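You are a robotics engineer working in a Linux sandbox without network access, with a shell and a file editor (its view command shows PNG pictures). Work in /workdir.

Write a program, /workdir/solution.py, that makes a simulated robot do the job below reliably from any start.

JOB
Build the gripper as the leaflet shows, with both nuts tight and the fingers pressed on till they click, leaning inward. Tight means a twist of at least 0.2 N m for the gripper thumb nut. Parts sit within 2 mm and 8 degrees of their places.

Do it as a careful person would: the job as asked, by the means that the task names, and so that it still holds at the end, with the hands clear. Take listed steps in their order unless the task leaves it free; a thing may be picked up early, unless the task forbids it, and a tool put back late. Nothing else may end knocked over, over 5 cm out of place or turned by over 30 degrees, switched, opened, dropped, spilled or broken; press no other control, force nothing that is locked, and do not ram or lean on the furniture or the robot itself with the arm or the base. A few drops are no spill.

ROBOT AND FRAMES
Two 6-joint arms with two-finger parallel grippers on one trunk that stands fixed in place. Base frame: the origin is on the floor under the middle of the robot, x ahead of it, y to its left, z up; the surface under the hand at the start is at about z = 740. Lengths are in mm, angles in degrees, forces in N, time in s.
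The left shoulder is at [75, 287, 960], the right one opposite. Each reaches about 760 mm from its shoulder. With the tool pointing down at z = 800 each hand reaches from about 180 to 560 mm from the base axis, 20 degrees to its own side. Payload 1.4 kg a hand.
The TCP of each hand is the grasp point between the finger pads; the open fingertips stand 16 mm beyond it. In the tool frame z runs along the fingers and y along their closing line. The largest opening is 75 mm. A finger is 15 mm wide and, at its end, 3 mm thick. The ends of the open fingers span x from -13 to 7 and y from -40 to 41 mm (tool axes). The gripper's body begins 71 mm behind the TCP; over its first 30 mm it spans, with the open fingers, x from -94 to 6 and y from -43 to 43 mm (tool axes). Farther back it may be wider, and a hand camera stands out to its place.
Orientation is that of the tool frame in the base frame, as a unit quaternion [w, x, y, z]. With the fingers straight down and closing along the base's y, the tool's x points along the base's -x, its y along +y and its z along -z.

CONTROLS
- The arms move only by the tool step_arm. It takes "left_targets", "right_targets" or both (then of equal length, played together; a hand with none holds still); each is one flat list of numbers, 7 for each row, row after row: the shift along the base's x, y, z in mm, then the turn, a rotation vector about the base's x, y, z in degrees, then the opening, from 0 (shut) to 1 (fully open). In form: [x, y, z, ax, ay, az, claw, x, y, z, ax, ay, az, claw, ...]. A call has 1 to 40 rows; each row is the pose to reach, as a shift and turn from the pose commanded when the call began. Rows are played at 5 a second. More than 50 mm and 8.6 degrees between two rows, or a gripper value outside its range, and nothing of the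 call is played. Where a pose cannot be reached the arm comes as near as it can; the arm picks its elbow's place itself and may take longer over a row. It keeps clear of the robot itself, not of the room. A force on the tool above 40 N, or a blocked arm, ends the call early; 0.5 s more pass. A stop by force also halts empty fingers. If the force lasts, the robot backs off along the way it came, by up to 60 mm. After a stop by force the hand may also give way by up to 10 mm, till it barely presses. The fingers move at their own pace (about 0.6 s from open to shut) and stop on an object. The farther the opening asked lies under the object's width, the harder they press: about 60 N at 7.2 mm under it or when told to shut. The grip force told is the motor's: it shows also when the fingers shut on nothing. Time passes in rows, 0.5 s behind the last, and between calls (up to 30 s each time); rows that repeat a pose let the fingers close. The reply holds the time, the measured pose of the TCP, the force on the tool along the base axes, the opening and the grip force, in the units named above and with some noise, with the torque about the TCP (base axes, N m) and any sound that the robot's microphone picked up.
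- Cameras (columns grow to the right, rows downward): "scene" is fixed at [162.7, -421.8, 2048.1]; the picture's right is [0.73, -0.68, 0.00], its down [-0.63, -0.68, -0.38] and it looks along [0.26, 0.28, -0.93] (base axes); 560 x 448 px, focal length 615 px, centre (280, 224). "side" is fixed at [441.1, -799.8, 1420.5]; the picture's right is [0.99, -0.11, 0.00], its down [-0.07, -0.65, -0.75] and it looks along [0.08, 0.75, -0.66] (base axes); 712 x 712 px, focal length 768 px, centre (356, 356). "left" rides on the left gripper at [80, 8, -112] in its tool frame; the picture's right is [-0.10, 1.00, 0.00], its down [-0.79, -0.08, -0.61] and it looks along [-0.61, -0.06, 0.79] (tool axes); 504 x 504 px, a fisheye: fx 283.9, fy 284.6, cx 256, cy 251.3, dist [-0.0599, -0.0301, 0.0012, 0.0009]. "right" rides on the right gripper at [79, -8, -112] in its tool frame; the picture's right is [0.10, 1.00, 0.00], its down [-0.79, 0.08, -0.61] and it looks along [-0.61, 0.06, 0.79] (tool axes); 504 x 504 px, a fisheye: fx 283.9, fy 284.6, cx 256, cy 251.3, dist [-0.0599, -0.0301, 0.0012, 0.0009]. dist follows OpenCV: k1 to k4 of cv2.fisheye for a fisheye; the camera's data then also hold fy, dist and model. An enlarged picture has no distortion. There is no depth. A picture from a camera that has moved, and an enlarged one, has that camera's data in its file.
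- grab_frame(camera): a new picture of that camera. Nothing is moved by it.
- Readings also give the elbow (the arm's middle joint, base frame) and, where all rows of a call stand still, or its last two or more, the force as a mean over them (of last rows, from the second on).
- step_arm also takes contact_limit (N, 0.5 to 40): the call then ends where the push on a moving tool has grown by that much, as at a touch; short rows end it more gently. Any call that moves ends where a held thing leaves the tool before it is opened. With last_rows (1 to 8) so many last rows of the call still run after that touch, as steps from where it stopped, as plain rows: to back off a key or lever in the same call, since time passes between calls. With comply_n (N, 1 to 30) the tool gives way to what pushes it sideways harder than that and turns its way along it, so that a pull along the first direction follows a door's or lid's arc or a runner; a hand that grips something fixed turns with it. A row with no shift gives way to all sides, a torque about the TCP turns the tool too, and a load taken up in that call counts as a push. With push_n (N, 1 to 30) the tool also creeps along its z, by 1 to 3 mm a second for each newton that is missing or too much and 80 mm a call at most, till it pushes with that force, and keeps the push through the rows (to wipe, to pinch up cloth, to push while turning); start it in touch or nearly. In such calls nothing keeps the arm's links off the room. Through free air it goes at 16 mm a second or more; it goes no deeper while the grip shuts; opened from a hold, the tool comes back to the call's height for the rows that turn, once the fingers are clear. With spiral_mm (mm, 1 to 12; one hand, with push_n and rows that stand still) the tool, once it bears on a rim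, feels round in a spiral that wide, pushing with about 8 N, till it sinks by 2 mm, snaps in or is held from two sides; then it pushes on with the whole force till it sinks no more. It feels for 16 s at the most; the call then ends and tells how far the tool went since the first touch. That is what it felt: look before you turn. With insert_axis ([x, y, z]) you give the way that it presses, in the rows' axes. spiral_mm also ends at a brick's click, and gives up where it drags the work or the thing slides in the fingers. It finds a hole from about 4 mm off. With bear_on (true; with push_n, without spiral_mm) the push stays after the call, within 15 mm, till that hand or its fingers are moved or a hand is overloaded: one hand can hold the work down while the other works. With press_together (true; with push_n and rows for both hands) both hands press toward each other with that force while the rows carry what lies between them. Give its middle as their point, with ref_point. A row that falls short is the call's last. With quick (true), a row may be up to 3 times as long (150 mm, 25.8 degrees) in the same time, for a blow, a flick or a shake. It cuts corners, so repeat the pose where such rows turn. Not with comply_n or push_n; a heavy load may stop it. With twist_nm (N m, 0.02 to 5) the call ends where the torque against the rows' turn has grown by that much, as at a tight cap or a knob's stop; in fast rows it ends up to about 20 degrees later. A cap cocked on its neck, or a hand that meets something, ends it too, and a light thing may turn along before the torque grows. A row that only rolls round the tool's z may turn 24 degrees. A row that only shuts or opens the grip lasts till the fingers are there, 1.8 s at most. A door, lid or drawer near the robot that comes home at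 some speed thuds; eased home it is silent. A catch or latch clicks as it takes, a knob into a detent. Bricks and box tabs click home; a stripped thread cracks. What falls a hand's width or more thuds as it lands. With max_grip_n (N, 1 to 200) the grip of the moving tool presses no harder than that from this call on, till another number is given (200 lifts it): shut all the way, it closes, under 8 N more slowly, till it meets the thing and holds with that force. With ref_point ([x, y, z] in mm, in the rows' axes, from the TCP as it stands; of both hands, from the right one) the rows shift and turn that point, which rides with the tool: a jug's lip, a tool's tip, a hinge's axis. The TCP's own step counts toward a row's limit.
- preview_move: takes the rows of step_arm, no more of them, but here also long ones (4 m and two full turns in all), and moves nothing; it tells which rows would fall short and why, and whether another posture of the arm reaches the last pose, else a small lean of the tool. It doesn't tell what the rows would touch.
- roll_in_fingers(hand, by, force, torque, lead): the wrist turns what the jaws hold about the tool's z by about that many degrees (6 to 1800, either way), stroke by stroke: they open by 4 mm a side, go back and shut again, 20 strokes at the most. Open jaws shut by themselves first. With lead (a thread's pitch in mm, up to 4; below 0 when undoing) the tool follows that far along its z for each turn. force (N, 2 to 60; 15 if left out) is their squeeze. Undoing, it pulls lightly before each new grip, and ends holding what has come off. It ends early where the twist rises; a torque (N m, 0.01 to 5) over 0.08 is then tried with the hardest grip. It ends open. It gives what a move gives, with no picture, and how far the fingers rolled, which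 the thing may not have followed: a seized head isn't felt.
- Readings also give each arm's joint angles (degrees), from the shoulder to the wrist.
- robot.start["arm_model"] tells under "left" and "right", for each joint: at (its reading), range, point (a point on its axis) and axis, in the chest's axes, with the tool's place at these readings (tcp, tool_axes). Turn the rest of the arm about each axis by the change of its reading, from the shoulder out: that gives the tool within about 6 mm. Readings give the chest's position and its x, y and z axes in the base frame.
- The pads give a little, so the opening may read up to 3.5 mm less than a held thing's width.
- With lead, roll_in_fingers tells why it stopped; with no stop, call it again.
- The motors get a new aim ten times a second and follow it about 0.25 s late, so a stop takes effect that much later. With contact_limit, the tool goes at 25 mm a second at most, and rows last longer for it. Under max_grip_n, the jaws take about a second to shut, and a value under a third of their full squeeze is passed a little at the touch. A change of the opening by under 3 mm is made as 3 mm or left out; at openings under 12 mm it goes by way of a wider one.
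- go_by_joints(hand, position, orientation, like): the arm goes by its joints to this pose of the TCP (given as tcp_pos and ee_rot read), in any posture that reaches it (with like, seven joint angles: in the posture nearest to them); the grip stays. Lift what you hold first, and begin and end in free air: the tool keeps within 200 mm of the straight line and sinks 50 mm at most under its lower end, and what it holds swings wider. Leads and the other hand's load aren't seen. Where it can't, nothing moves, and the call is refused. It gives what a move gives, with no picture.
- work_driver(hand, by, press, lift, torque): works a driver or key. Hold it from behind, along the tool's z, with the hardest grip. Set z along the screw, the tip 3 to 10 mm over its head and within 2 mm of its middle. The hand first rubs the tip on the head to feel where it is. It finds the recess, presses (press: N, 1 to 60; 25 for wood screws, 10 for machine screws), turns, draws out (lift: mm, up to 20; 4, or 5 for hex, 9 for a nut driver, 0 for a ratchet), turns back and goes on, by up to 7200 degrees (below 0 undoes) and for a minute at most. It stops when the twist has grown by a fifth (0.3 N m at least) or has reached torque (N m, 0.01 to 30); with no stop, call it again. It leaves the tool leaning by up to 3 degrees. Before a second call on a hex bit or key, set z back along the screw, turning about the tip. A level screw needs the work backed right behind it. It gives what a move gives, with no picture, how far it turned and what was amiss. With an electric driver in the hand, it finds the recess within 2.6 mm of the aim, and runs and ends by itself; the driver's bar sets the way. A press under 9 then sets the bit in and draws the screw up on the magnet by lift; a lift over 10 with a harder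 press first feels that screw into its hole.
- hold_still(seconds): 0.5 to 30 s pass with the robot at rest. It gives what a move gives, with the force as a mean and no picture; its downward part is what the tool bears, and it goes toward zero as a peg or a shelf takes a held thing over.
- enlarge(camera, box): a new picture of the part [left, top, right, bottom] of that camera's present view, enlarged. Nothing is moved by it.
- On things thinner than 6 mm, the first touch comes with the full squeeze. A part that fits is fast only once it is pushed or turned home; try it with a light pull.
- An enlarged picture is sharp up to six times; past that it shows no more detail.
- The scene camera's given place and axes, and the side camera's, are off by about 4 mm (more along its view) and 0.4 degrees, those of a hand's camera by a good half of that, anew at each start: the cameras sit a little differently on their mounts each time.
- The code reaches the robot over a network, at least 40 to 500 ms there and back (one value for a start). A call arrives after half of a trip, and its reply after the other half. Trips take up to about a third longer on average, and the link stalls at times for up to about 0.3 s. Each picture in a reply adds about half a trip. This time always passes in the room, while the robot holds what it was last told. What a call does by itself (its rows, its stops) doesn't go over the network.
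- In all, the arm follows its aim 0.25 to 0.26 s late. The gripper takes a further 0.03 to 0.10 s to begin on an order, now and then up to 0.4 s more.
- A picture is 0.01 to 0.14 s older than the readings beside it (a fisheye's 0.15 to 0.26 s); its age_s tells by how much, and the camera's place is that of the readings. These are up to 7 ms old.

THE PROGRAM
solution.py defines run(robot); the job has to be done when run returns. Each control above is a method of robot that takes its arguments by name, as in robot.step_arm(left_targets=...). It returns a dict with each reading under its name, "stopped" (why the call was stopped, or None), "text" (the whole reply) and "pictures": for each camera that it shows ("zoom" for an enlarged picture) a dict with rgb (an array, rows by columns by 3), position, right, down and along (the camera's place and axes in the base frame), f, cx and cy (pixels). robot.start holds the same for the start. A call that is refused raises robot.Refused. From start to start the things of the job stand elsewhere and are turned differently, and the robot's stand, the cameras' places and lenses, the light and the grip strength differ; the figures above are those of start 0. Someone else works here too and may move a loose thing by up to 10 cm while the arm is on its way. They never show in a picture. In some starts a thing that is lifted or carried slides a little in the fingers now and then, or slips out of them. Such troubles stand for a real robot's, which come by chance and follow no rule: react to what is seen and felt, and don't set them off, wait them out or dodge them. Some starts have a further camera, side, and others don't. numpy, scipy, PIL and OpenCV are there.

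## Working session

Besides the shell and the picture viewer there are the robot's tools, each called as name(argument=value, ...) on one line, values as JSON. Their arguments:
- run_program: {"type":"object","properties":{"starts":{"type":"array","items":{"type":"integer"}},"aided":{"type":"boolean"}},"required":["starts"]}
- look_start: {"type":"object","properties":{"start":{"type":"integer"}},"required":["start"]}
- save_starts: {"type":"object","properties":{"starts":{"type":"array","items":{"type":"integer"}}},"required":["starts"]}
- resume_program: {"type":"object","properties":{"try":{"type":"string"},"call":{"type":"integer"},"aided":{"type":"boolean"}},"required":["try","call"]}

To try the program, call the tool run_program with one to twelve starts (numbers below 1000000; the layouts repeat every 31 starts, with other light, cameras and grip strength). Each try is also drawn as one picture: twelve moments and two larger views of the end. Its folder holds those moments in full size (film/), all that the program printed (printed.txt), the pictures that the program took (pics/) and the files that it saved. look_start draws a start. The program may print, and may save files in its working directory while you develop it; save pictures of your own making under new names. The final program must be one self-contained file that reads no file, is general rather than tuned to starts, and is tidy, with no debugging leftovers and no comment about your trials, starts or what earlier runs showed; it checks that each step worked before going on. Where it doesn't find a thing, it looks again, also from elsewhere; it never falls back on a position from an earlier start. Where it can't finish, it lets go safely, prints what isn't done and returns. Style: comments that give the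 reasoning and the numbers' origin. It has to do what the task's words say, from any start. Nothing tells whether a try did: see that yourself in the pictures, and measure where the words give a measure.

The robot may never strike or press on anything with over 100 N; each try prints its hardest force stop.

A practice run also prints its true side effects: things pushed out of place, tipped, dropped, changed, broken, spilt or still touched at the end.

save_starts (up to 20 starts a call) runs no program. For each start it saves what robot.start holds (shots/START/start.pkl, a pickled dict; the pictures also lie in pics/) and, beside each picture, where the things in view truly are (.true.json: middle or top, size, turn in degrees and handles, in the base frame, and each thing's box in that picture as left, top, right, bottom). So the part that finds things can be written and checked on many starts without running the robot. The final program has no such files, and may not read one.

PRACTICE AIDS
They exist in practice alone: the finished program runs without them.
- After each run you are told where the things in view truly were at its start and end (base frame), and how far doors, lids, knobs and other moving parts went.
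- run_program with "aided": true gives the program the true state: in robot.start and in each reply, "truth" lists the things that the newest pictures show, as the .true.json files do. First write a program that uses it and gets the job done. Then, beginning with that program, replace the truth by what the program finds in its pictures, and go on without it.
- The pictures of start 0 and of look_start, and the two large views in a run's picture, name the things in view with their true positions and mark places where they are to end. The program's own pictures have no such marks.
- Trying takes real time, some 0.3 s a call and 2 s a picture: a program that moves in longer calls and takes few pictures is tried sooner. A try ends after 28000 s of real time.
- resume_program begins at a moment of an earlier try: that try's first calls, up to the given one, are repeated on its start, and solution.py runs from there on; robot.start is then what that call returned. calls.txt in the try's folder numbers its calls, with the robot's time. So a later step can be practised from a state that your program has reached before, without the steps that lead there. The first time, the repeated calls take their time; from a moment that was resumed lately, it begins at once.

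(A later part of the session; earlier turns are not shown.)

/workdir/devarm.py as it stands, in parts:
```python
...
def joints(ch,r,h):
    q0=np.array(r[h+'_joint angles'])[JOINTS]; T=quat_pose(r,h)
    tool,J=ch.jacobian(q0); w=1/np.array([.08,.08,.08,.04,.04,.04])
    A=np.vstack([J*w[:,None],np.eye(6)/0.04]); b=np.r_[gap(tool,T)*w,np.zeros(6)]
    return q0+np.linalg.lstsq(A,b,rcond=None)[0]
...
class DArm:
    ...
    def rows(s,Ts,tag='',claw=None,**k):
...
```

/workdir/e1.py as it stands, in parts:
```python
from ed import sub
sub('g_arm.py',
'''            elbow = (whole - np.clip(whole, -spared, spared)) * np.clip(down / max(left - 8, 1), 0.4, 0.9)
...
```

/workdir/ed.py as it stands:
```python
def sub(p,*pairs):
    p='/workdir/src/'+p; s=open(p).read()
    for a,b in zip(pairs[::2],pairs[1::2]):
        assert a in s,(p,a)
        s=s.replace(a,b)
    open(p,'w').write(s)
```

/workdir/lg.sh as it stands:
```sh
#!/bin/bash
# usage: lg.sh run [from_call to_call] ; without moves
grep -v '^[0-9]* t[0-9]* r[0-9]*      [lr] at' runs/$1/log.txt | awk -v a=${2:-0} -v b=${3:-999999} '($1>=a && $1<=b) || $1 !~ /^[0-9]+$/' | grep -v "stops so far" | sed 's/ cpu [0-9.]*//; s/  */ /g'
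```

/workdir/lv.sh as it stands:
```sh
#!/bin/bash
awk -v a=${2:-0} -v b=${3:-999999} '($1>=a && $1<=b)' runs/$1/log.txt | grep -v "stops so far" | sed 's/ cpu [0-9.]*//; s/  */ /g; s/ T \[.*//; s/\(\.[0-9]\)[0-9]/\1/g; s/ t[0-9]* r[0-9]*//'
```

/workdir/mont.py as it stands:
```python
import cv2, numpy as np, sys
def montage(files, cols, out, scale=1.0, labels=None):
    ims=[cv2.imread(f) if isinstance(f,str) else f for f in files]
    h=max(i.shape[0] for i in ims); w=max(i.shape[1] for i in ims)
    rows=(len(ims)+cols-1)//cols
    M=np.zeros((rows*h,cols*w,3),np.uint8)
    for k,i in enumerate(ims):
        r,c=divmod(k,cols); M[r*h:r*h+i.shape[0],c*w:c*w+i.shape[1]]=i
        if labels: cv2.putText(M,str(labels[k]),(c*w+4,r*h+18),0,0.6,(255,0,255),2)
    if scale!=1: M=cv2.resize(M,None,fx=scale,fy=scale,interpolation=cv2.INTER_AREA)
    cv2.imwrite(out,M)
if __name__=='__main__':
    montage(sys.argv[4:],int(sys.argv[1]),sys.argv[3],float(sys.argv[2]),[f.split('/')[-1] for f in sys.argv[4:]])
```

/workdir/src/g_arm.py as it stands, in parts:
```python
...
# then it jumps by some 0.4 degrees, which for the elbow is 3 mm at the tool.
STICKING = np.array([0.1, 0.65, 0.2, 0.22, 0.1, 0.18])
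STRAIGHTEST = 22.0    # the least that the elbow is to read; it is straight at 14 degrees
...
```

```bash
cd /workdir; cat > an21.py <<'EOF'
import numpy as np,sys
np.set_printoptions(precision=2,suppress=True,linewidth=200)
d=np.loadtxt('runs/027_start0/joints.txt'); last={}; rows=[]
for r in d:
    q,aim=r[3:9],r[9:15]; s=r[1]
    if s in last:
        dq,da=q-last[s][0],aim-last[s][1]
        if abs(da[2])<0.005 and np.abs(da).max()<2: rows.append(np.r_[r[0],s,dq,da,last[s][1]-last[s][0],r[2]-last[s][2]])
    last[s]=(q,aim,r[2])
R=np.array(rows); print(len(R),'sd elbow dq',R[:,4].std())
for r in R[np.abs(R[:,4])>0.25]: print(int(r[0]),int(r[1]),'dq',r[2:8],'da',r[8:14],'lead before',r[14:20],'dt %.2f'%r[20])
A=np.c_[R[:,8:14][:,[0,1,3,4,5]],R[:,16],np.ones(len(R))]
c,res,_,_=np.linalg.lstsq(A,R[:,4],rcond=None); print(c,np.sqrt(res/len(R)))
EOF
python an21.py
```

```text
144 sd elbow dq 0.14455947809926978
62 1 dq [ 0.01 -0.03  0.31 -0.09  0.06 -0.16] da [ 0.02  0.32  0.   -0.16 -0.    0.02] lead before [-0.14  0.39  0.25 -0.14 -0.14 -0.38] dt 0.90
66 1 dq [ 0.16  0.31 -0.57  0.01  0.08  0.06] da [ 0.2  -0.01  0.   -0.16  0.    0.36] lead before [-0.1   0.54  0.08 -0.77 -0.14 -0.18] dt 0.90
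67 1 dq [-0.16  0.03  0.63 -0.23 -0.   -0.06] da [-0.24  0.01  0.    0.54 -0.   -0.4 ] lead before [-0.05  0.22  0.65 -0.93 -0.21  0.12] dt 0.90
68 1 dq [ 0.15  0.02 -0.54 -0.1  -0.12  0.11] da [ 0.25 -0.01  0.   -0.6   0.    0.41] lead before [-0.13  0.19  0.02 -0.16 -0.22 -0.22] dt 0.80
72 1 dq [ 0.03  0.16 -0.29 -0.07  0.02 -0.03] da [ 0.01  0.19  0.   -0.08  0.    0.01] lead before [-0.03  0.36  0.15 -0.25 -0.11  0.04] dt 0.90
73 1 dq [ 0.01  0.07  0.33  0.16 -0.01  0.05] da [-0.    0.2   0.    0.54 -0.   -0.  ] lead before [-0.05  0.4   0.44 -0.26 -0.13  0.07] dt 0.90
76 1 dq [ 0.08 -0.02 -0.25  0.17 -0.06 -0.01] da [ 0.17 -0.62  0.    0.16  0.    0.29] lead before [-0.01 -0.52  0.07 -0.18 -0.06 -0.11] dt 0.90
78 1 dq [-0.05 -1.52  0.26  0.37  0.    0.03] da [-0.03 -1.21  0.    0.68 -0.   -0.03] lead before [ 0.02 -1.34  0.37  0.07 -0.04  0.17] dt 0.90
89 1 dq [ 0.02  0.24 -0.34 -0.01 -0.02  0.04] da [-0.01  0.13  0.   -0.16  0.   -0.01] lead before [-0.14  0.69 -0.3  -0.26  0.12 -0.46] dt 0.90
115 1 dq [ 0.01  0.12  0.45  0.17 -0.   -0.02] da [0.02 0.14 0.   0.57 0.   0.02] lead before [-0.2   0.56  0.56 -0.41 -0.19 -0.34] dt 0.90
160 -1 dq [ 0.21 -0.85 -0.31  0.83 -0.01  0.31] da [ 0.08 -1.18  0.    0.65 -0.02  0.08] lead before [ 0.13 -1.31 -0.1   0.38  0.    0.26] dt 0.90
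168 -1 dq [ 0.01  0.53  0.47 -0.29  0.02  0.1 ] da [-0.02  0.45  0.   -0.15 -0.05 -0.02] lead before [-0.26  0.77  0.36 -0.37 -0.29 -0.33] dt 0.90
195 -1 dq [-0.18 -0.05 -0.28  0.12 -0.13 -0.09] da [-0.2  -0.53  0.    0.37  0.   -0.32] lead before [-0.19 -0.24 -0.09 -0.32 -0.4  -0.1 ] dt 0.90
197 -1 dq [-0.01 -1.96  0.26  0.74 -0.03 -0.01] da [ 0.01 -1.48  0.    1.    0.    0.  ] lead before [-0.2  -1.1   0.13  0.49 -0.23 -0.36] dt 0.90
[ 0.31  0.12  0.13 -0.22 -0.36  0.19 -0.01] [0.12]
```

```bash
cd /workdir; python - <<'EOF'
from ed import sub
sub('g_arm.py','STICKING = np.array([0.1, 0.65,','STICKING = np.array([0.06, 0.65,')
EOF
cp sol_dev_full.py solution.py; cat solution.py; cat tl.sh
```

```text
import sys; sys.path.insert(0,'/workdir')
from dev import *
@guarded
def run(robot):
    work(Scene(robot))
#!/bin/bash
# usage: tl.sh run... ; insertion history
for r in "$@"; do echo == $r; python - runs/$r/log.txt <<'P'
import sys,re
out=''
for l in open(sys.argv[1]):
    w=l.split()
    if len(w)<5: continue
    v=[float(x) for x in re.findall(r'-?\d+\.\d+',l)]
    if w[3]=='touched':
        if not out: out='%s %s'%(w[0],w[4])
        out+=' (%.1f %.1f %.1f)'%tuple(v[:3])
    elif w[3]=='BUILT': print(out,'=>',w[5][0],'[%.1f %.1f %.1f | %.1f]'%(*v[:3],v[5]),'click'*(w[-1]=='True')); out=''
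    elif w[3]=='TROUBLE': print(out,'TROUBLE',w[0],' '.join(w[4:14])); out=''
    elif w[3]=='CENTRE' or w[3:5]==['NUT','END']: print(out,' '.join(w[3:])[:150]); out=''
P
done
```

run_program(starts=[996,1002])

```text
start 996: the program ran to its end; ended at 616 s after 659 calls; force stops 0; side effects: none; picture: runs/028_start996/film.png
truly, at the start (base frame, mm): gripper body middle [548.0, -17.0, 784.0], turned 56.0 degrees; servo motor middle [548.0, 176.0, 770.0], turned -91.0 degrees; guide frame middle [622.0, 239.0, 752.0], turned -91.0 degrees; brass pinion middle [540.0, 276.0, 749.0], turned 36.0 degrees; slotted cover middle [622.0, -245.0, 755.0], turned -90.0 degrees; brass spacer middle [551.0, 321.0, 750.0], turned -91.0 degrees; toothed slider middle [484.0, 263.0, 759.0], turned -91.0 degrees; rubber fingertip middle [533.0, -139.0, 757.0], turned 116.0 degrees; brass spacer middle [483.0, 322.0, 750.0], turned -91.0 degrees; toothed slider middle [482.0, 175.0, 759.0], turned -91.0 degrees; rubber fingertip middle [440.0, -187.0, 757.0], turned 145.0 degrees; gripper thumb nut middle [538.0, -284.0, 751.0], turned 84.0 degrees; gripper finger middle [524.0, -192.0, 754.0], turned -123.0 degrees; gripper thumb nut middle [477.0, -320.0, 751.0], turned -90.0 degrees; gripper finger middle [477.0, -177.0, 772.0], turned -90.0 degrees; gripper finger tray middle [550.0, -245.0, 746.0], turned -90.0 degrees
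truly, at the end (base frame, mm): gripper body middle [320.0, 3.0, 784.0], turned 89.0 degrees; servo motor middle [320.0, -7.0, 782.0], turned 89.0 degrees; guide frame middle [622.0, 239.0, 752.0], turned -91.0 degrees; brass pinion middle [540.0, 276.0, 749.0], turned 36.0 degrees; slotted cover middle [622.0, -245.0, 755.0], turned -90.0 degrees; brass spacer middle [320.0, -63.0, 786.0], turned 60.0 degrees; toothed slider middle [484.0, 263.0, 759.0], turned -91.0 degrees; rubber fingertip middle [533.0, -139.0, 757.0], turned 116.0 degrees; brass spacer middle [321.0, 69.0, 786.0], turned 108.0 degrees; toothed slider middle [482.0, 175.0, 759.0], turned -91.0 degrees; rubber fingertip middle [440.0, -187.0, 757.0], turned 145.0 degrees; gripper thumb nut middle [538.0, -284.0, 751.0], turned 84.0 degrees; gripper finger middle [524.0, -192.0, 754.0], turned -123.0 degrees; gripper thumb nut middle [477.0, -320.0, 751.0], turned -90.0 degrees; gripper finger middle [477.0, -177.0, 772.0], turned -90.0 degrees; gripper drive tray middle [555.0, 241.0, 746.0], turned -91.0 degrees
the jaws didn't get down beside the spacer
the jaws didn't get down beside the frame
the jaws didn't get down beside the frame
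the jaws didn't get down beside the frame
the jaws didn't get down beside the frame
the jaws didn't get down beside the frame
the jaws didn't get down beside the frame
Not done: frame 1, pinion 1, slider 1, slider 2, cover 1, nut 1, nut 2, finger 1, finger 2, tip 1, tip 2, centring the sliders
calls 659 real 690 cpu 68

start 1002: the program ran to its end; ended at 1182 s after 1160 calls; force stops 4, the hardest at 40 N; side effects: none; picture: runs/028_start1002/film.png
truly, at the start (base frame, mm): gripper body middle [514.0, 0.0, 784.0], turned -44.0 degrees; servo motor middle [545.0, 180.0, 770.0], turned -90.0 degrees; guide frame middle [618.0, 245.0, 752.0], turned -90.0 degrees; brass pinion middle [532.0, 271.0, 749.0], turned 134.0 degrees; slotted cover middle [622.0, -245.0, 755.0], turned -90.0 degrees; brass spacer middle [545.0, 325.0, 750.0], turned -90.0 degrees; toothed slider middle [479.0, 266.0, 759.0], turned -90.0 degrees; rubber fingertip middle [535.0, -213.0, 757.0], turned 10.0 degrees; brass spacer middle [477.0, 325.0, 750.0], turned -90.0 degrees; toothed slider middle [489.0, 185.0, 759.0], turned 99.0 degrees; rubber fingertip middle [441.0, -147.0, 757.0], turned -75.0 degrees; gripper thumb nut middle [558.0, -302.0, 751.0], turned -133.0 degrees; gripper finger middle [545.0, -177.0, 772.0], turned -90.0 degrees; gripper thumb nut middle [498.0, -293.0, 751.0], turned 166.0 degrees; gripper finger middle [477.0, -177.0, 772.0], turned -90.0 degrees; gripper drive tray middle [550.0, 245.0, 746.0], turned -90.0 degrees
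truly, at the end (base frame, mm): gripper body middle [320.0, 5.0, 784.0], turned -89.0 degrees; servo motor middle [320.0, 14.0, 782.0], turned -89.0 degrees; guide frame middle [320.0, 5.0, 801.0], turned -89.0 degrees; brass pinion middle [320.0, 4.0, 803.0], turned 71.0 degrees; slotted cover middle [309.0, -275.0, 743.0], turned -60.0 degrees; brass spacer middle [319.0, 71.0, 786.0], turned 102.0 degrees; toothed slider middle [327.0, 1.0, 814.0], turned -90.0 degrees; rubber fingertip middle [535.0, -213.0, 757.0], turned 10.0 degrees; brass spacer middle [321.0, -61.0, 786.0], turned -63.0 degrees; toothed slider middle [314.0, 8.0, 814.0], turned 90.0 degrees; rubber fingertip middle [441.0, -147.0, 757.0], turned -75.0 degrees; gripper thumb nut middle [558.0, -302.0, 751.0], turned -133.0 degrees; gripper finger middle [545.0, -177.0, 772.0], turned -90.0 degrees; gripper thumb nut middle [498.0, -293.0, 751.0], turned 166.0 degrees; gripper finger middle [477.0, -177.0, 772.0], turned -90.0 degrees; gripper finger tray middle [550.0, -245.0, 746.0], turned -90.0 degrees
the jaws didn't get down beside the body
the jaws didn't get down beside the body
the right arm was stopped: stopped in row 1 (right hand): the force on the tool passed its limit at 40 N (the readings are from after the stop); the commanded pose is now the measured one
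the right arm was stopped: stopped in row 1 (right hand): the force on the tool passed its limit at 40 N (the readings are from after the stop); the commanded pose is now the measured one
the right arm was stopped: stopped in row 1 (right hand): the force on the tool passed its limit at 40 N (the readings are from after the stop); the commanded pose is now the measured one
the right arm was stopped: stopped in row 1 (right hand): the force on the tool passed its limit at 40 N (the readings are from after the stop); the commanded pose is now the measured one
something is in the right hand's way
something is in the right hand's way
Not done: cover 1, nut 1, nut 2, finger 1, finger 2, tip 1, tip 2, centring the sliders
calls 1160 real 1238 cpu 68
```

```bash
cd /workdir; ./tl.sh 028_start996 028_start1002; grep -E "PLAN|TROUBLE" runs/028_start996/log.txt | cut -c1-150; cat lz.sh
```

```text
== 028_start996
170 servo (0.8 3.1 3.2) => T [0.0 0.6 -0.1 | -0.2] 
245 spacer (-0.4 0.4 0.2) => T [0.1 0.1 -0.0 | 0.0] 
 TROUBLE 274 the jaws didn't get down beside the spacer
365 spacer (0.3 -0.4 1.2) => T [-0.0 -0.2 0.0 | 0.1] 
 TROUBLE 398 the jaws didn't get down beside the frame
 TROUBLE 444 the jaws didn't get down beside the frame
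 TROUBLE 492 the jaws didn't get down beside the frame
 TROUBLE 541 the jaws didn't get down beside the frame
 TROUBLE 590 the jaws didn't get down beside the frame
 TROUBLE 636 the jaws didn't get down beside the frame
== 028_start1002
 TROUBLE 91 the jaws didn't get down beside the body
 TROUBLE 171 the jaws didn't get down beside the body
321 servo (-0.2 -0.0 0.3) => T [-0.0 0.3 -0.1 | -0.3] 
394 spacer (0.9 -0.1 0.2) => T [0.1 -0.2 0.0 | 0.0] 
462 spacer (-0.4 -0.8 -0.7) => T [-0.3 0.2 -0.0 | 0.1] 
566 frame (-0.3 0.8 36.2) (-0.1 0.2 0.4) => T [0.0 -0.0 0.0 | -0.1] 
643 pinion (-0.1 0.4 8.4) (1.6 -1.2 -1.0) => T [0.3 -0.4 0.1 | -0.1] 
719 slider (0.4 -0.2 -0.3) => T [-0.4 0.3 -0.0 | -0.2] 
780 slider (1.0 -0.1 0.4) => T [0.6 0.2 -0.1 | -0.9] 
 TROUBLE 872 the right arm was stopped: stopped in row 1 (right
 TROUBLE 925 the right arm was stopped: stopped in row 1 (right
 TROUBLE 983 the right arm was stopped: stopped in row 1 (right
 TROUBLE 1035 the right arm was stopped: stopped in row 1 (right
 TROUBLE 1090 something is in the right hand's way
 TROUBLE 1144 something is in the right hand's way
48 t50 r68 PLAN body right cost 7.75 width 58.00 goal 0 tilt 30.01 30.00
104 t102 r121 PLAN servo left cost 1.50 width 20.00 goal 0 tilt 0.00 0.01
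178 t174 r189 PLAN spacer left cost 1.76 width 16.00 goal 8 tilt 0.00 0.04
253 t243 r273 PLAN spacer left cost 1.76 width 16.00 goal 15 tilt 0.00 0.04
274 t268 r303 TROUBLE the jaws didn't get down beside the spacer
298 t281 r327 PLAN spacer left cost 1.77 width 16.00 goal 9 tilt 0.01 0.08
373 t354 r400 PLAN frame left cost 18.46 width 6.60 goal None tilt 7.02 7.00
398 t383 r427 TROUBLE the jaws didn't get down beside the frame
421 t399 r449 PLAN frame left cost 18.47 width 6.60 goal None tilt 7.02 7.00
444 t424 r473 TROUBLE the jaws didn't get down beside the frame
467 t441 r496 PLAN frame left cost 18.48 width 6.60 goal None tilt 7.01 7.00
492 t468 r523 TROUBLE the jaws didn't get down beside the frame
515 t483 r545 PLAN frame left cost 18.49 width 6.60 goal None tilt 7.01 7.00
541 t511 r577 TROUBLE the jaws didn't get down beside the frame
564 t526 r601 PLAN frame left cost 18.50 width 6.60 goal None tilt 7.01 7.00
590 t554 r628 TROUBLE the jaws didn't get down beside the frame
613 t572 r650 PLAN frame left cost 18.50 width 6.60 goal None tilt 7.01 7.00
636 t598 r673 TROUBLE the jaws didn't get down beside the frame
#!/bin/bash
# compact moves: call, position, lead, force
./lv.sh "$@" | sed -E 's/ moved \[[^]]*\]//; s/ sd \[.*//; s/ [lr] at//' | cut -c1-130
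```

```bash
cd /workdir; ./lv.sh 028_start996 253 275 | cut -c1-170; echo; ./lv.sh 028_start996 373 399 | cut -c1-170
```

```text
253 m54 spacer +0 q 0.6 n 22 d [0.1 0.2 0.0 0.0 0.0 -0.0] sd [0.5 0.3 1.2] sw 1.2%
253 BUILT spacer True [0.1 0.1 -0.0 0.0 0.0 0.0] False
253 CHECKPOINT 253 step 3 spacer 2
253 PLAN spacer left cost 1.7 width 16.0 goal 15 tilt 0.0 0.0
255 l at [550.7 320.0 805.1] moved [229.7 241.1 -21.0 3.5 5.0 -128.8] aim+ [229.4 252.8 -38.4] lead [-1.7 0.5 -8.6] w 32.1 F [1.4 -1.3 1.5]
256 m55 spacer +0 q 0.6 n 80 d [0.7 0.1 0.3 0.0 -0.1 0.0] sd [0.1 0.4 0.8] sw -0.2%
257 l at [548.2 320.6 795.3] moved [-3.4 0.2 -9.3 -0.1 0.9 0.3] aim+ [-1.9 1.3 -7.9] lead [-1.6 1.4 -7.1] w 32.1 F [-2.0 -0.3 2.5]
258 l at [548.1 321.9 786.2] moved [-0.1 1.3 -9.0 -0.0 0.3 0.1] aim+ [0.2 0.7 -8.0] lead [-1.1 0.8 -6.0] w 32.1 F [-2.3 -0.4 1.7]
259 l at [547.5 322.1 778.0] moved [-0.6 0.1 -8.2 -0.0 0.3 0.0] aim+ [0.4 -0.0 -6.1] lead [-0.0 0.6 -3.9] w 32.1 F [1.9 0.3 -1.0]
260 l at [548.4 322.2 776.6] moved [0.9 0.1 -1.3 0.0 -0.0 0.0] aim+ [0.8 -0.0 -1.2] lead [0.0 0.8 -3.7] w 32.1 F [-5.9 -1.8 -0.3]
261 m56 spacer +0 q 0.6 n 80 d [-1.0 0.2 -0.0 0.0 0.0 -0.1] sd [0.1 0.3 0.5] sw -0.3%
262 l at [551.4 322.8 774.1] moved [2.0 0.4 -2.3 0.0 -0.4 0.0] aim+ [-0.5 -0.2 -6.3] lead [-3.1 0.1 -7.5] w 32.1 F [-1.0 -0.7 1.7]
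263 l at [548.7 322.3 766.0] moved [-2.7 -0.4 -8.1 -0.1 0.9 0.0] aim+ [-1.7 -1.2 -4.8] lead [-1.4 -0.4 -4.3] w 32.1 F [-8.2 -1.6 1.0]
264 l at [548.6 322.3 765.9] moved [-0.1 0.0 -0.0 -0.0 0.0 0.0] aim+ [-0.0 -0.2 -1.5] lead [-1.6 -0.4 -5.9] w 32.1 F [-5.7 -1.3 1.6]
265 l at [548.7 322.4 766.0] moved [0.1 0.0 0.0 0.0 -0.0 0.0] aim+ [0.0 -0.2 -1.5] lead [-1.7 -0.6 -7.3] w 32.1 F [-2.3 -0.6 2.5]
266 l at [548.6 322.4 766.0] moved [-0.0 0.0 -0.0 -0.0 0.0 0.0] aim+ [-0.0 -0.2 -1.5] lead [-1.7 -0.6 -8.9] w 32.1 F [-2.5 0.1 2.6]
267 l at [548.5 322.4 765.8] moved [-0.1 -0.0 -0.1 -0.0 0.0 -0.0] aim+ [-0.0 -0.3 -1.5] lead [-1.8 -1.1 -10.1] w 32.1 F [-3.9 -0.5 2.6]
268 l at [548.4 322.5 765.7] moved [-0.1 0.1 -0.2 -0.0 0.0 0.0] aim+ [0.0 -0.2 -1.5] lead [-1.7 -0.2 -11.5] w 31.9 F [-1.5 0.2 3.9]
269 l at [548.4 322.5 765.6] moved [0.0 -0.0 -0.0 0.0 0.0 0.0] aim+ [0.1 -0.3 -1.5] lead [-1.6 -0.8 -13.0] w 31.9 F [-2.0 0.8 4.1]
270 l at [548.4 322.5 765.6] moved [-0.0 -0.0 -0.0 0.0 0.0 -0.0] aim+ [0.1 -0.3 -1.5] lead [-1.5 -1.2 -14.4] w 31.9 F [-2.1 0.3 4.6]
271 l at [548.5 322.6 765.4] moved [0.0 0.0 -0.1 -0.0 -0.0 0.0] aim+ [0.1 -0.3 -1.5] lead [-1.5 -1.1 -15.7] w 31.9 F [-7.6 -0.6 5.1]
272 l at [548.5 322.3 765.3] moved [0.0 -0.3 -0.0 0.0 -0.0 -0.0] aim+ [0.0 -0.3 -1.5] lead [-1.5 -0.8 -17.1] w 31.9 F [-5.5 0.0 5.5]
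273 l at [548.9 321.9 765.3] moved [0.3 -0.3 0.0 -0.0 -0.0 -0.0] aim+ [0.0 -0.2 -1.5] lead [-1.4 -2.0 -18.6] w 31.9 F [-6.0 -0.4 5.0]
274 l at [549.4 321.9 766.4] moved [0.5 0.0 1.0 -0.0 -0.0 0.0] aim+ [0.5 0.1 13.2] lead [-0.4 -1.5 -6.5] w 32.1 F [-8.8 -1.3 2.1]
274 TROUBLE the jaws didn't get down beside the spacer
274 CHECKPOINT 274 trouble
275 l at [547.6 321.7 766.8] moved [-1.8 -0.2 0.4 0.0 0.4 -0.0] aim+ [0.0 0.0 0.0] lead [1.6 -2.7 -6.9] w 44.0 F [-0.4 -0.1 0.4]

373 m85 spacer +0 q 0.6 n 33 d [-0.0 -0.3 0.1 -0.0 -0.0 0.1] sd [0.3 0.3 1.0] sw 2.9%
373 BUILT spacer True [-0.0 -0.2 0.0 -0.0 -0.0 0.1] False
373 CHECKPOINT 373 step 4 frame 1
373 PLAN frame left cost 18.4 width 6.6 goal None tilt 7.0 7.0
375 l at [590.6 237.4 810.1] moved [274.9 296.9 -16.0 10.6 -0.2 -136.2] aim+ [277.3 310.2 -39.1] lead [-1.3 1.1 -8.6] w 22.8 F [0.1 -0.3 1.5]
376 m86 frame +0 q 0.7 n 350 d [0.0 0.7 -1.0 0.1 -0.0 -0.0] sd [0.1 0.1 0.2] sw -0.3%
377 l at [589.2 237.4 801.9] moved [-1.8 0.3 -9.4 0.0 0.5 0.3] aim+ [-1.0 2.4 -7.9] lead [-0.9 2.5 -7.2] w 22.8 F [-9.7 -0.8 0.3]
378 l at [589.0 239.0 792.6] moved [-0.2 1.6 -9.2 -0.0 0.4 0.1] aim+ [0.4 1.9 -8.0] lead [-0.1 3.0 -6.0] w 22.8 F [-10.4 -0.6 1.3]
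379 l at [588.7 240.4 785.1] moved [-0.2 1.4 -7.5 0.0 0.3 0.1] aim+ [1.4 0.9 -6.4] lead [1.5 2.5 -5.0] w 22.8 F [-1.5 -0.5 0.8]
380 l at [590.5 241.2 783.1] moved [1.8 0.7 -2.0 -0.0 -0.3 0.0] aim+ [1.6 0.1 -1.9] lead [1.3 2.0 -4.9] w 22.8 F [1.4 0.3 -0.2]
381 m87 frame +0 q 0.7 n 329 d [0.5 0.0 0.1 0.0 -0.0 -0.0] sd [0.1 0.1 0.2] sw -0.3%
382 l at [592.9 241.5 776.9] moved [1.9 0.2 -5.9 0.0 -0.3 0.0] aim+ [1.2 -1.6 -7.7] lead [-0.1 0.5 -6.5] w 22.8 F [-9.5 -0.5 2.4]
383 l at [592.5 241.6 772.2] moved [-0.4 0.0 -4.6 0.0 0.2 -0.0] aim+ [-0.0 -0.6 -4.2] lead [0.3 0.0 -6.1] w 22.8 F [-1.8 -0.9 1.8]
384 l at [593.6 241.8 770.8] moved [1.1 0.2 -1.4 0.0 -0.0 0.0] aim+ [0.2 -0.6 -1.1] lead [0.2 0.6 -5.6] w 22.8 F [-14.8 0.0 3.4]
385 l at [593.3 241.7 770.5] moved [-0.2 -0.0 -0.2 -0.0 0.0 0.0] aim+ [-2.1 -0.7 -0.2] lead [-2.5 -0.1 -6.2] w 22.8 F [6.9 0.4 1.8]
386 l at [593.3 241.8 770.5] moved [-0.0 0.0 -0.0 -0.0 0.0 0.0] aim+ [-0.2 -0.7 0.0] lead [-2.6 -0.6 -6.1] w 22.8 F [6.5 -0.3 2.4]
387 l at [593.7 241.9 771.0] moved [0.4 0.1 0.5 -0.0 -0.0 0.1] aim+ [-0.1 -0.7 0.0] lead [-2.1 -0.8 -6.2] w 22.8 F [-7.6 0.3 1.4]
388 l at [593.7 241.6 771.0] moved [-0.0 -0.3 0.0 -0.0 0.0 0.0] aim+ [-0.4 -0.8 0.0] lead [-2.5 -1.1 -6.3] w 22.8 F [-7.2 0.0 0.5]
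389 l at [594.8 241.4 771.1] moved [1.0 -0.2 0.0 -0.0 -0.2 -0.0] aim+ [1.4 -0.7 -1.4] lead [-3.0 -1.5 -7.8] w 22.8 F [1.1 0.5 1.0]
390 l at [595.3 241.3 770.9] moved [0.5 -0.0 -0.1 0.0 0.0 -0.0] aim+ [-2.7 -0.4 -1.7] lead [-5.3 -1.9 -9.0] w 22.8 F [-8.3 0.4 2.0]
391 l at [595.2 241.1 770.7] moved [-0.1 -0.1 -0.1 0.0 0.0 -0.0] aim+ [-1.2 -0.4 -1.4] lead [-6.9 -2.1 -10.5] w 22.8 F [2.7 1.1 3.6]
392 l at [595.1 240.8 770.6] moved [-0.0 -0.2 -0.1 -0.0 0.0 -0.0] aim+ [-1.1 -0.3 -1.4] lead [-7.9 -2.6 -11.7] w 22.8 F [-4.5 0.0 3.6]
393 l at [595.0 240.8 770.5] moved [-0.0 0.0 -0.0 0.0 0.0 -0.0] aim+ [-1.1 -0.1 -1.4] lead [-9.1 -2.9 -13.3] w 22.8 F [1.0 -0.3 3.4]
394 l at [595.1 240.9 770.6] moved [0.0 0.1 0.0 0.0 -0.0 0.0] aim+ [-1.0 -0.1 -1.4] lead [-10.2 -2.7 -14.9] w 22.8 F [7.2 0.8 2.3]
395 l at [595.0 240.8 770.6] moved [-0.0 -0.1 -0.0 -0.0 0.0 -0.0] aim+ [-1.1 -0.2 -1.4] lead [-11.1 -3.0 -16.3] w 23.0 F [3.2 1.2 1.4]
396 l at [595.0 240.9 770.4] moved [-0.0 0.0 -0.1 -0.0 0.0 0.0] aim+ [-1.0 -0.1 -1.4] lead [-12.5 -3.0 -17.6] w 22.8 F [10.8 1.4 4.0]
397 l at [595.3 240.9 770.5] moved [0.3 0.0 0.0 0.0 0.1 0.0] aim+ [-1.0 -0.1 -1.4] lead [-13.2 -3.2 -18.8] w 22.8 F [-1.6 1.2 3.4]
398 l at [593.5 241.0 770.7] moved [-1.7 0.1 0.2 0.0 0.4 0.1] aim+ [0.4 0.0 12.1] lead [-10.9 -3.1 -7.1] w 23.0 F [-5.7 0.9 2.4]
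398 TROUBLE the jaws didn't get down beside the frame
398 CHECKPOINT 398 trouble
399 l at [594.5 240.8 771.2] moved [0.9 -0.1 0.4 -0.0 -0.2 -0.0] aim+ [0.0 0.0 0.0] lead [-12.9 -3.6 -7.8] w 34.9 F [-0.4 -0.5 0.1]
```

```bash
cd /workdir; cat ov.sh; cat v2.py; ./ov.sh 028_start996 3 0.9 55 56 87; ./lg.sh 028_start996 0 130 | cut -c1-150 | grep -v TEXT | head -70
```

```text
#!/bin/bash
# usage: ov.sh run cols scale n1 n2 ...
r=$1; c=$2; s=$3; shift 3; f=""; for n in "$@"; do f="$f runs/$r/ov/$(printf %04d $n).jpg"; done
python - $c $s $f <<'P'
import sys,cv2; sys.path.insert(0,'/workdir')
from mont import montage
ims=[cv2.resize(cv2.imread(f),(600,600),interpolation=cv2.INTER_AREA) for f in sys.argv[3:]]
montage(ims,int(sys.argv[1]),'/workdir/pics/m.png',float(sys.argv[2]))
P
import sys,cv2,picmap
from mont import montage
ims=[]
for a in sys.argv[3:]:
    if '_' in a: m=picmap.files(a); continue
    im=cv2.resize(cv2.imread(m[int(a)]),(900,900),interpolation=cv2.INTER_CUBIC); cv2.putText(im,a,(5,25),0,0.9,(0,255,255),2); ims.append(im)
montage(ims,int(sys.argv[1]),'pics/m.png',float(sys.argv[2]))
0 t0 r0 CHECKPOINT 0 step 0 finding the parts
5 t7 r6 m1 tray +0 q 0.76 n 452 d [3.94 3.20 -12.71 -0.01 0.06 -1.37] sd [0.44 0.36 1.08] sw 0.1%
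6 t7 r6 m2 tray +0 q 0.70 n 451 d [2.02 -0.12 1.47 -0.11 0.13 -0.05] sd [0.34 0.18 0.79] sw -0.0%
21 t7 r14 patch light 11062.00 [556.33 -15.85 744.00]
22 t7 r18 hyp body 0.95 0.59 425 [548.31 -20.32 739.70] [0.00 0.00 1.00] -124.25
22 t7 r18 hyp body 0.95 0.67 425 [548.31 -20.32 739.70] [0.00 0.00 1.00] 56.13
22 t7 r18 patch light 727.00 [492.09 171.83 744.00]
23 t7 r20 hyp slider 0.75 0.65 502 [473.31 153.66 744.00] [0.00 0.00 1.00] -94.07
23 t7 r20 hyp slider 0.70 0.32 320 [493.91 151.78 754.18] [0.41 0.91 -0.00] -90.78
23 t7 r20 hyp slider 0.64 0.26 564 [478.01 153.49 766.00] [0.00 -1.00 0.00] -105.15
23 t7 r20 hyp finger 0.64 0.31 310 [481.95 142.93 754.00] [0.00 1.00 0.00] 179.46
23 t7 r20 hyp slider 0.63 0.24 490 [489.45 151.41 767.53] [0.00 -0.79 -0.61] -105.15
23 t7 r20 hyp slider 0.62 0.28 296 [481.57 196.47 754.18] [0.41 0.91 -0.00] 91.93
23 t7 r20 hyp slider 0.60 0.23 582 [496.45 195.49 766.00] [0.00 -1.00 0.00] 88.64
23 t7 r20 hyp slider 0.60 0.21 598 [483.71 194.75 767.53] [0.00 -0.79 -0.61] 88.64
23 t7 r20 hyp finger 0.60 0.27 320 [482.57 146.14 754.00] [0.00 -1.00 0.00] -19.64
23 t7 r20 hyp slider 0.59 0.21 396 [510.48 192.41 744.00] [0.00 0.00 1.00] 83.10
23 t7 r20 hyp finger 0.57 0.39 308 [479.93 145.58 752.88] [0.99 0.00 0.16] -106.28
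23 t7 r20 hyp finger 0.55 0.28 319 [480.26 148.03 759.50] [-0.94 0.00 -0.35] -105.74
23 t7 r20 hyp slider 0.53 0.17 521 [490.21 159.68 767.53] [0.00 -0.79 -0.61] 0.00
23 t7 r20 patch light 726.00 [494.18 261.22 744.00]
24 t7 r23 hyp slider 0.73 0.66 469 [478.61 242.05 744.00] [0.00 0.00 1.00] -88.53
24 t7 r23 hyp slider 0.69 0.30 320 [496.01 241.16 754.18] [0.41 0.91 -0.00] -90.78
24 t7 r23 hyp slider 0.63 0.25 537 [480.11 241.88 766.00] [0.00 -1.00 0.00] -105.15
24 t7 r23 hyp finger 0.63 0.32 311 [484.04 230.33 754.00] [0.00 1.00 0.00] 179.46
24 t7 r23 hyp slider 0.62 0.23 485 [488.37 240.21 767.53] [0.00 -0.79 -0.61] -110.69
24 t7 r23 hyp slider 0.62 0.29 287 [483.66 286.84 754.18] [0.41 0.91 -0.00] 91.93
24 t7 r23 hyp slider 0.59 0.23 581 [500.73 275.13 766.00] [0.00 -1.00 0.00] 83.10
24 t7 r23 hyp slider 0.58 0.21 592 [485.81 284.13 767.53] [0.00 -0.79 -0.61] 88.64
24 t7 r23 hyp slider 0.58 0.23 389 [512.57 280.81 744.00] [0.00 0.00 1.00] 83.10
24 t7 r23 hyp finger 0.58 0.26 320 [484.66 236.51 754.00] [0.00 -1.00 0.00] -19.64
24 t7 r23 hyp finger 0.56 0.33 308 [483.37 233.43 752.88] [0.99 0.00 0.16] -100.09
24 t7 r23 hyp finger 0.55 0.29 319 [482.36 236.42 759.50] [-0.94 0.00 -0.35] -105.74
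24 t7 r23 hyp slider 0.52 0.17 523 [491.23 248.83 767.53] [0.00 -0.79 -0.61] -5.42
24 t7 r23 hyp finger 0.51 0.32 281 [485.50 245.63 744.00] [0.00 0.00 1.00] 0.00
24 t7 r23 hyp finger 0.51 0.29 267 [485.47 247.20 744.00] [0.00 0.00 1.00] -7.26
24 t7 r24 hyp finger 0.49 0.27 293 [484.08 284.02 754.00] [0.00 1.00 0.00] 18.57
24 t7 r24 patch light 726.00 [538.75 -204.86 744.00]
25 t7 r26 hyp finger 0.80 0.22 257 [531.68 -201.41 744.00] [0.00 0.00 1.00] 55.70
25 t7 r26 hyp finger 0.80 0.67 291 [546.18 -214.94 754.00] [0.00 1.00 0.00] -124.84
25 t7 r26 hyp finger 0.72 0.26 298 [543.72 -216.25 754.00] [0.00 -1.00 0.00] 30.94
25 t7 r26 hyp finger 0.70 0.34 246 [547.94 -214.12 759.50] [-0.94 0.00 -0.35] -37.67
25 t7 r26 hyp finger 0.68 0.26 266 [535.74 -207.82 744.00] [0.00 0.00 1.00] -19.64
25 t7 r26 hyp finger 0.68 0.24 282 [527.83 -200.84 744.00] [0.00 0.00 1.00] 136.14
25 t7 r26 hyp finger 0.67 0.30 282 [545.71 -215.44 752.88] [0.99 0.00 0.16] -44.39
25 t7 r26 hyp slider 0.67 0.21 508 [534.24 -211.13 744.00] [0.00 0.00 1.00] -22.04
25 t7 r26 hyp finger 0.66 0.29 329 [516.80 -191.85 754.00] [0.00 1.00 0.00] 61.88
25 t7 r26 hyp slider 0.66 0.15 541 [544.97 -209.74 767.53] [0.00 -0.79 -0.61] -55.29
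25 t7 r26 hyp slider 0.65 0.18 494 [533.22 -221.10 744.00] [0.00 0.00 1.00] -44.20
25 t7 r26 hyp slider 0.64 0.24 223 [546.13 -207.29 754.18] [0.41 0.91 -0.00] -40.92
25 t7 r26 hyp finger 0.64 0.25 319 [507.85 -183.54 759.50] [-0.94 0.00 -0.35] 141.79
25 t7 r26 hyp slider 0.64 0.19 577 [532.68 -213.20 766.00] [0.00 -1.00 0.00] -55.29
25 t7 r26 hyp slider 0.64 0.13 497 [530.21 -195.52 744.00] [0.00 0.00 1.00] -177.17
25 t7 r26 hyp finger 0.64 0.31 310 [519.09 -186.42 754.00] [0.00 -1.00 0.00] -149.60
25 t7 r26 patch light 531.00 [485.62 -182.98 744.00]
26 t7 r28 hyp finger 0.89 0.32 288 [481.80 -182.00 744.00] [0.00 0.00 1.00] 0.00
26 t7 r28 hyp finger 0.79 0.57 262 [476.00 -184.03 744.00] [0.00 0.00 1.00] -87.71
26 t7 r28 hyp finger 0.69 0.28 289 [478.32 -179.04 744.00] [0.00 0.00 1.00] 80.45
26 t7 r28 hyp finger 0.67 0.32 282 [475.81 -182.30 744.00] [0.00 0.00 1.00] -174.35
26 t7 r28 patch dark 8468.00 [627.49 -251.18 744.00]
27 t7 r31 hyp cover 0.88 0.80 342 [622.75 -250.15 752.00] [0.00 0.00 1.00] 90.91
27 t7 r31 hyp cover 0.88 0.80 343 [622.75 -250.15 757.80] [-0.00 0.00 -1.00] -89.09
27 t7 r31 patch dark 1341.00 [554.64 179.37 744.00]
28 t7 r32 hyp servo 0.82 0.81 225 [547.80 173.51 744.00] [0.00 0.00 1.00] -97.55
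28 t7 r33 hyp servo 0.82 0.71 224 [547.80 174.48 744.00] [0.00 0.00 1.00] 81.65
28 t7 r33 hyp servo 0.79 0.44 208 [546.97 155.49 764.00] [-1.00 0.00 0.00] 87.48
28 t7 r33 hyp servo 0.79 0.33 217 [545.74 191.45 764.00] [1.00 0.00 0.00] 93.31
28 t7 r33 hyp servo 0.79 0.42 193 [543.59 163.27 784.90] [0.52 0.00 -0.86] 82.45
28 t7 r33 hyp servo 0.77 0.42 212 [546.24 155.48 764.00] [1.00 0.00 0.00] -91.72
28 t7 r33 hyp servo 0.77 0.38 220 [548.31 191.47 764.00] [-1.00 0.00 0.00] -91.72
```

View /workdir/pics/m.png

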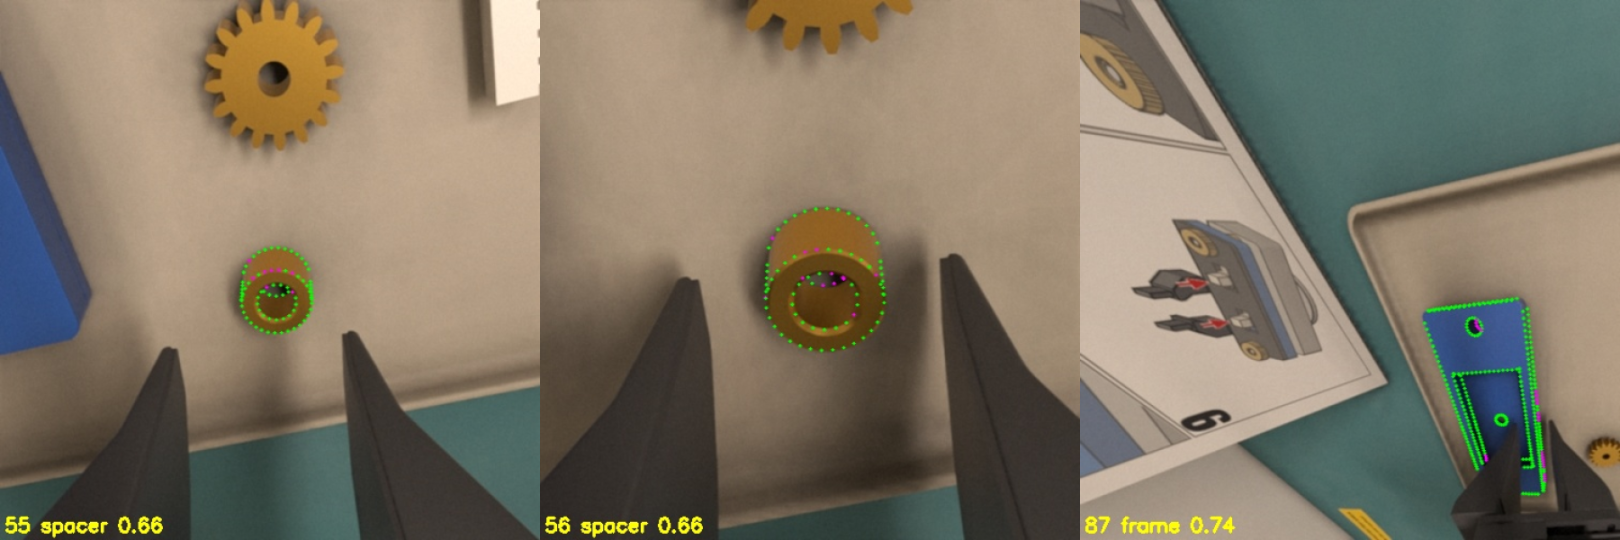

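```bash
cd /workdir; ./lg.sh 028_start996 30 250 | cut -c1-130 | grep -v -E "TEXT|hyp|patch" | head -90
```

```text
37 t7 r48 m3 body +0 q 0.73 n 423 d [-0.29 -0.21 1.05 0.01 -0.05 -0.17] sd [0.42 0.15 1.02] sw -0.5%
37 t7 r48 FOUND body 1.19 [546.90 -20.63 739.70] [0.00 -0.00 1.00] 55.91
37 t7 r48 m4 servo +0 q 0.82 n 225 d [-0.79 -0.27 0.05 -0.01 0.01 -0.03] sd [1.16 0.77 2.89] sw -0.2%
37 t7 r48 FOUND servo 1.27 [546.69 173.38 744.00] [0.00 -0.00 1.00] -91.05
37 t7 r48 m5 spacer +0 q 0.76 n 81 d [-0.63 -0.36 -0.03 -0.00 -0.02 0.00] sd [2.98 3.01 7.55] sw -0.1%
37 t7 r48 FOUND spacer 1.26 [549.73 319.14 744.00] [0.00 -0.00 1.00] 21.64
37 t7 r48 m6 spacer +0 q 0.74 n 80 d [-0.68 -0.29 -0.03 -0.00 -0.01 -0.00] sd [2.50 3.01 7.52] sw -0.3%
37 t7 r48 FOUND spacer 1.23 [481.37 320.82 744.00] [0.00 -0.00 1.00] 8.95
37 t7 r48 m7 frame +0 q 0.85 n 387 d [-1.11 -0.37 0.40 0.02 -0.05 -0.30] sd [0.57 0.40 1.20] sw -0.4%
37 t7 r48 FOUND frame 1.37 [620.50 236.58 744.00] [0.00 -0.00 1.00] 88.63
37 t7 r48 m8 pinion +0 q 0.80 n 227 d [-1.34 -0.53 0.00 -0.00 0.01 -0.05] sd [2.22 2.04 5.69] sw -0.1%
37 t7 r48 FOUND pinion 1.31 [538.21 273.88 744.00] [-0.00 -0.00 1.00] 13.72
37 t7 r48 m9 slider +0 q 0.65 n 502 d [-1.16 -0.31 -0.04 0.02 -0.04 -0.06] sd [1.01 0.79 3.03] sw -0.2%
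37 t7 r48 FOUND slider 1.08 [471.75 150.71 744.00] [-0.00 0.00 1.00] -91.61
37 t7 r48 m10 slider +0 q 0.66 n 468 d [-1.46 -0.62 0.02 0.02 -0.03 -0.08] sd [1.03 1.05 3.08] sw -0.2%
37 t7 r48 FOUND slider 1.07 [473.76 238.94 744.00] [-0.00 0.00 1.00] -91.44
37 t7 r48 m11 cover +0 q 0.82 n 342 d [-1.75 -0.15 0.42 -0.03 0.01 0.29] sd [0.52 0.19 1.09] sw -0.4%
37 t7 r48 FOUND cover 1.29 [619.91 -249.72 752.00] [-0.00 0.00 1.00] 89.93
37 t7 r48 m12 nut +0 q 0.72 n 98 d [-1.56 0.18 0.05 -0.01 0.00 -0.01] sd [1.95 0.83 5.05] sw -0.4%
37 t7 r48 FOUND nut 1.23 [535.48 -288.66 744.00] [0.00 -0.00 1.00] -2.08
37 t7 r48 m13 nut +0 q 0.71 n 97 d [-1.30 0.42 0.04 -0.00 -0.01 -0.00] sd [1.65 0.99 5.00] sw -0.6%
37 t7 r48 FOUND nut 1.21 [474.21 -324.79 744.00] [0.00 -0.00 1.00] -6.58
37 t7 r48 m14 finger +0 q 0.66 n 293 d [-1.42 0.28 0.04 -0.03 0.01 -0.03] sd [1.21 0.28 3.19] sw 0.3%
37 t7 r48 FOUND finger 1.07 [543.89 -213.76 754.00] [0.00 1.00 -0.00] -123.55
37 t7 r48 m15 finger +0 q 0.58 n 263 d [-1.23 0.51 0.12 -0.03 0.00 -0.06] sd [1.26 0.26 3.78] sw -0.3%
37 t7 r48 FOUND finger 1.02 [474.44 -183.77 744.00] [0.00 0.00 1.00] -91.09
37 t7 r48 m16 tip +0 q 0.82 n 106 d [-1.07 0.52 0.07 0.00 0.04 -0.05] sd [1.42 0.37 4.71] sw 0.5%
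37 t7 r48 FOUND tip 1.31 [437.43 -190.71 744.00] [0.00 0.00 1.00] 143.66
37 t7 r48 m17 tip +0 q 0.71 n 106 d [-1.01 0.42 0.05 0.00 0.03 -0.14] sd [1.98 0.20 5.06] sw -0.1%
37 t7 r48 FOUND tip 1.23 [530.79 -142.80 744.00] [0.00 0.00 1.00] 115.15
40 t33 r54 m18 tray +15 q 0.58 n 708 d [6.72 -4.10 -4.26 -0.15 -0.62 -1.09] sd [1.25 1.13 1.32] sw 0.3%
42 t37 r56 m19 tray +15 q 0.62 n 752 d [1.02 3.05 0.25 -0.20 0.07 0.20] sd [0.92 1.03 1.05] sw 0.3%
46 t47 r64 m20 tray +15 q 0.68 n 625 d [-1.13 -5.53 -4.94 0.01 0.84 -3.11] sd [1.25 1.14 1.31] sw 0.2%
48 t50 r67 m21 tray +15 q 0.71 n 607 d [0.81 -1.62 2.57 -0.12 -0.22 -0.29] sd [0.98 1.02 1.06] sw 0.2%
48 t50 r67 CHECKPOINT 48 step 1 servo 1
48 t50 r68 PLAN body right cost 7.75 width 58.00 goal 0 tilt 30.01 30.00
50 t56 r73 m22 body +0 q 0.76 n 367 d [0.64 4.32 4.07 0.69 -0.01 0.45] sd [0.22 0.30 0.54] sw -0.4%
55 t59 r76 m23 body +0 q 0.76 n 355 d [1.03 0.13 0.79 0.23 0.03 -0.14] sd [0.18 0.21 0.32] sw -0.4%
67 t68 r83 m24 body +0 q 0.74 n 272 d [-0.76 0.66 0.24 0.40 0.21 0.20] sd [0.18 0.22 0.22] sw -0.4%
80 t78 r94 m25 body +0 held q 0.75 n 248 d [-0.16 -0.14 0.52 0.45 -0.04 -0.20] sd [0.16 0.20 0.22] sw -0.4%
82 t83 r101 m26 body +0 held q 0.75 n 247 d [-0.03 0.01 -0.09 -0.07 -0.07 0.05] sd [0.11 0.16 0.16] sw -0.4%
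104 t102 r121 m27 body +0 q 0.79 n 364 d [1.31 -0.38 2.10 0.33 -0.09 -0.63] sd [0.15 0.18 0.32] sw -0.3%
104 t102 r121 PLAN servo left cost 1.50 width 20.00 goal 0 tilt 0.00 0.01
107 t114 r129 m28 servo +0 q 0.80 n 172 d [-2.95 -1.07 0.01 -0.68 0.14 -0.28] sd [0.13 0.22 0.50] sw -0.0%
111 t117 r132 m29 servo +0 q 0.81 n 187 d [1.11 -0.37 -0.50 -0.18 -0.09 -0.12] sd [0.12 0.19 0.33] sw -0.1%
117 t121 r135 m30 servo +0 q 0.80 n 155 d [-0.39 -0.13 1.13 -0.08 0.00 -0.24] sd [0.12 0.19 0.27] sw 0.0%
130 t132 r144 m31 servo +0 held q 0.80 n 151 d [-0.52 0.34 0.38 0.07 0.70 -0.01] sd [0.11 0.20 0.31] sw -0.6%
130 t132 r144 CHECKPOINT 130 held servo
132 t140 r152 m32 body +0 q 0.80 n 333 d [-2.48 -0.37 2.29 -0.18 0.09 0.00] sd [0.24 0.22 0.54] sw -0.4%
133 t140 r153 m33 servo +0 held q 0.74 n 169 d [-0.04 -0.18 -4.02 -4.11 -0.01 -0.07] sd [0.09 0.22 0.31] sw -0.4%
144 t150 r161 m34 servo +0 held q 0.74 n 165 d [0.04 -0.07 -0.13 0.03 -0.01 0.00] sd [0.07 0.14 0.23] sw -0.4%
144 t150 r161 m35 body +0 q 0.70 n 144 d [-2.13 1.52 0.12 -0.22 -0.19 0.11] sd [0.12 0.15 0.20] sw -0.6%
148 t152 r165 m36 servo +0 held q 0.70 n 170 d [-0.00 0.01 -0.08 0.14 -0.05 -0.05] sd [0.06 0.11 0.19] sw -0.4%
148 t152 r165 m37 body +0 q 0.64 n 124 d [1.03 -1.22 0.58 -0.24 -0.18 -0.05] sd [0.11 0.16 0.16] sw -0.5%
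170 t169 r182 m38 servo +0 held q 0.66 n 114 d [0.46 1.79 2.94 2.47 -0.97 0.17] sd [0.09 0.19 0.32] sw -0.4%
170 t169 r182 m39 body +0 q 0.65 n 99 d [0.07 -0.07 -0.07 0.07 0.04 0.03] sd [0.12 0.18 0.15] sw -0.5%
170 t169 r182 touched servo [0.83 3.10 3.17 2.35 -1.30 -0.13]
177 t174 r187 m40 body +1 q 0.72 n 375 d [0.57 -0.96 1.45 -0.13 -0.12 -0.03] sd [0.16 0.18 0.30] sw -0.4%
178 t174 r188 m41 servo +0 q 0.69 n 131 d [0.03 0.63 -0.37 0.33 0.09 -0.19] sd [0.12 0.22 0.47] sw -0.3%
178 t174 r188 BUILT servo True [0.03 0.56 -0.10 0.25 0.07 -0.19] False
178 t174 r188 CHECKPOINT 178 step 2 spacer 1
178 t174 r189 PLAN spacer left cost 1.76 width 16.00 goal 8 tilt 0.00 0.04
180 t181 r193 m42 spacer +0 q 0.67 n 81 d [1.63 0.64 0.62 0.11 -0.08 0.09] sd [0.40 0.12 0.83] sw -0.3%
185 t184 r196 m43 spacer +0 q 0.68 n 81 d [-0.52 -0.13 -0.21 0.02 0.01 0.03] sd [0.33 0.11 0.56] sw -0.4%
208 t203 r228 m44 spacer +0 held q 0.67 n 69 d [-0.47 0.24 -0.56 0.13 -0.76 0.11] sd [0.49 0.11 0.80] sw 0.0%
208 t203 r228 CHECKPOINT 208 held spacer
210 t212 r237 m45 body +1 q 0.76 n 340 d [-0.92 1.98 -2.10 0.24 0.21 0.04] sd [0.22 0.19 0.33] sw -0.6%
211 t212 r238 m46 spacer +0 held q 0.68 n 69 d [0.02 -0.04 -0.03 -0.06 0.15 0.13] sd [0.33 0.17 0.57] sw -0.4%
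215 t215 r242 m47 spacer +0 held q 0.76 n 69 d [-0.01 -0.04 -0.01 -0.09 0.22 0.06] sd [0.27 0.14 0.48] sw -0.4%
215 t215 r242 m48 body +1 q 0.66 n 282 d [-0.21 0.91 -1.48 0.14 -0.00 0.03] sd [0.14 0.14 0.23] sw -0.5%
219 t218 r245 m49 spacer +0 held q 0.77 n 70 d [-0.00 -0.02 -0.01 -0.03 0.17 0.06] sd [0.23 0.12 0.42] sw -0.5%
219 t218 r245 m50 body +1 q 0.66 n 269 d [0.29 -0.14 0.30 0.05 -0.02 -0.07] sd [0.13 0.12 0.19] sw -0.5%
245 t238 r267 m51 spacer +0 held q 0.70 n 28 d [-0.43 -0.23 -0.50 -0.45 0.86 -0.01] sd [0.35 0.18 0.57] sw -0.3%
245 t238 r267 m52 body +1 q 0.66 n 154 d [-0.08 -0.79 0.18 -0.07 -0.02 -0.18] sd [0.14 0.14 0.17] sw -0.5%
245 t238 r267 touched spacer [-0.44 0.44 0.24 -0.36 0.57 0.35]
```

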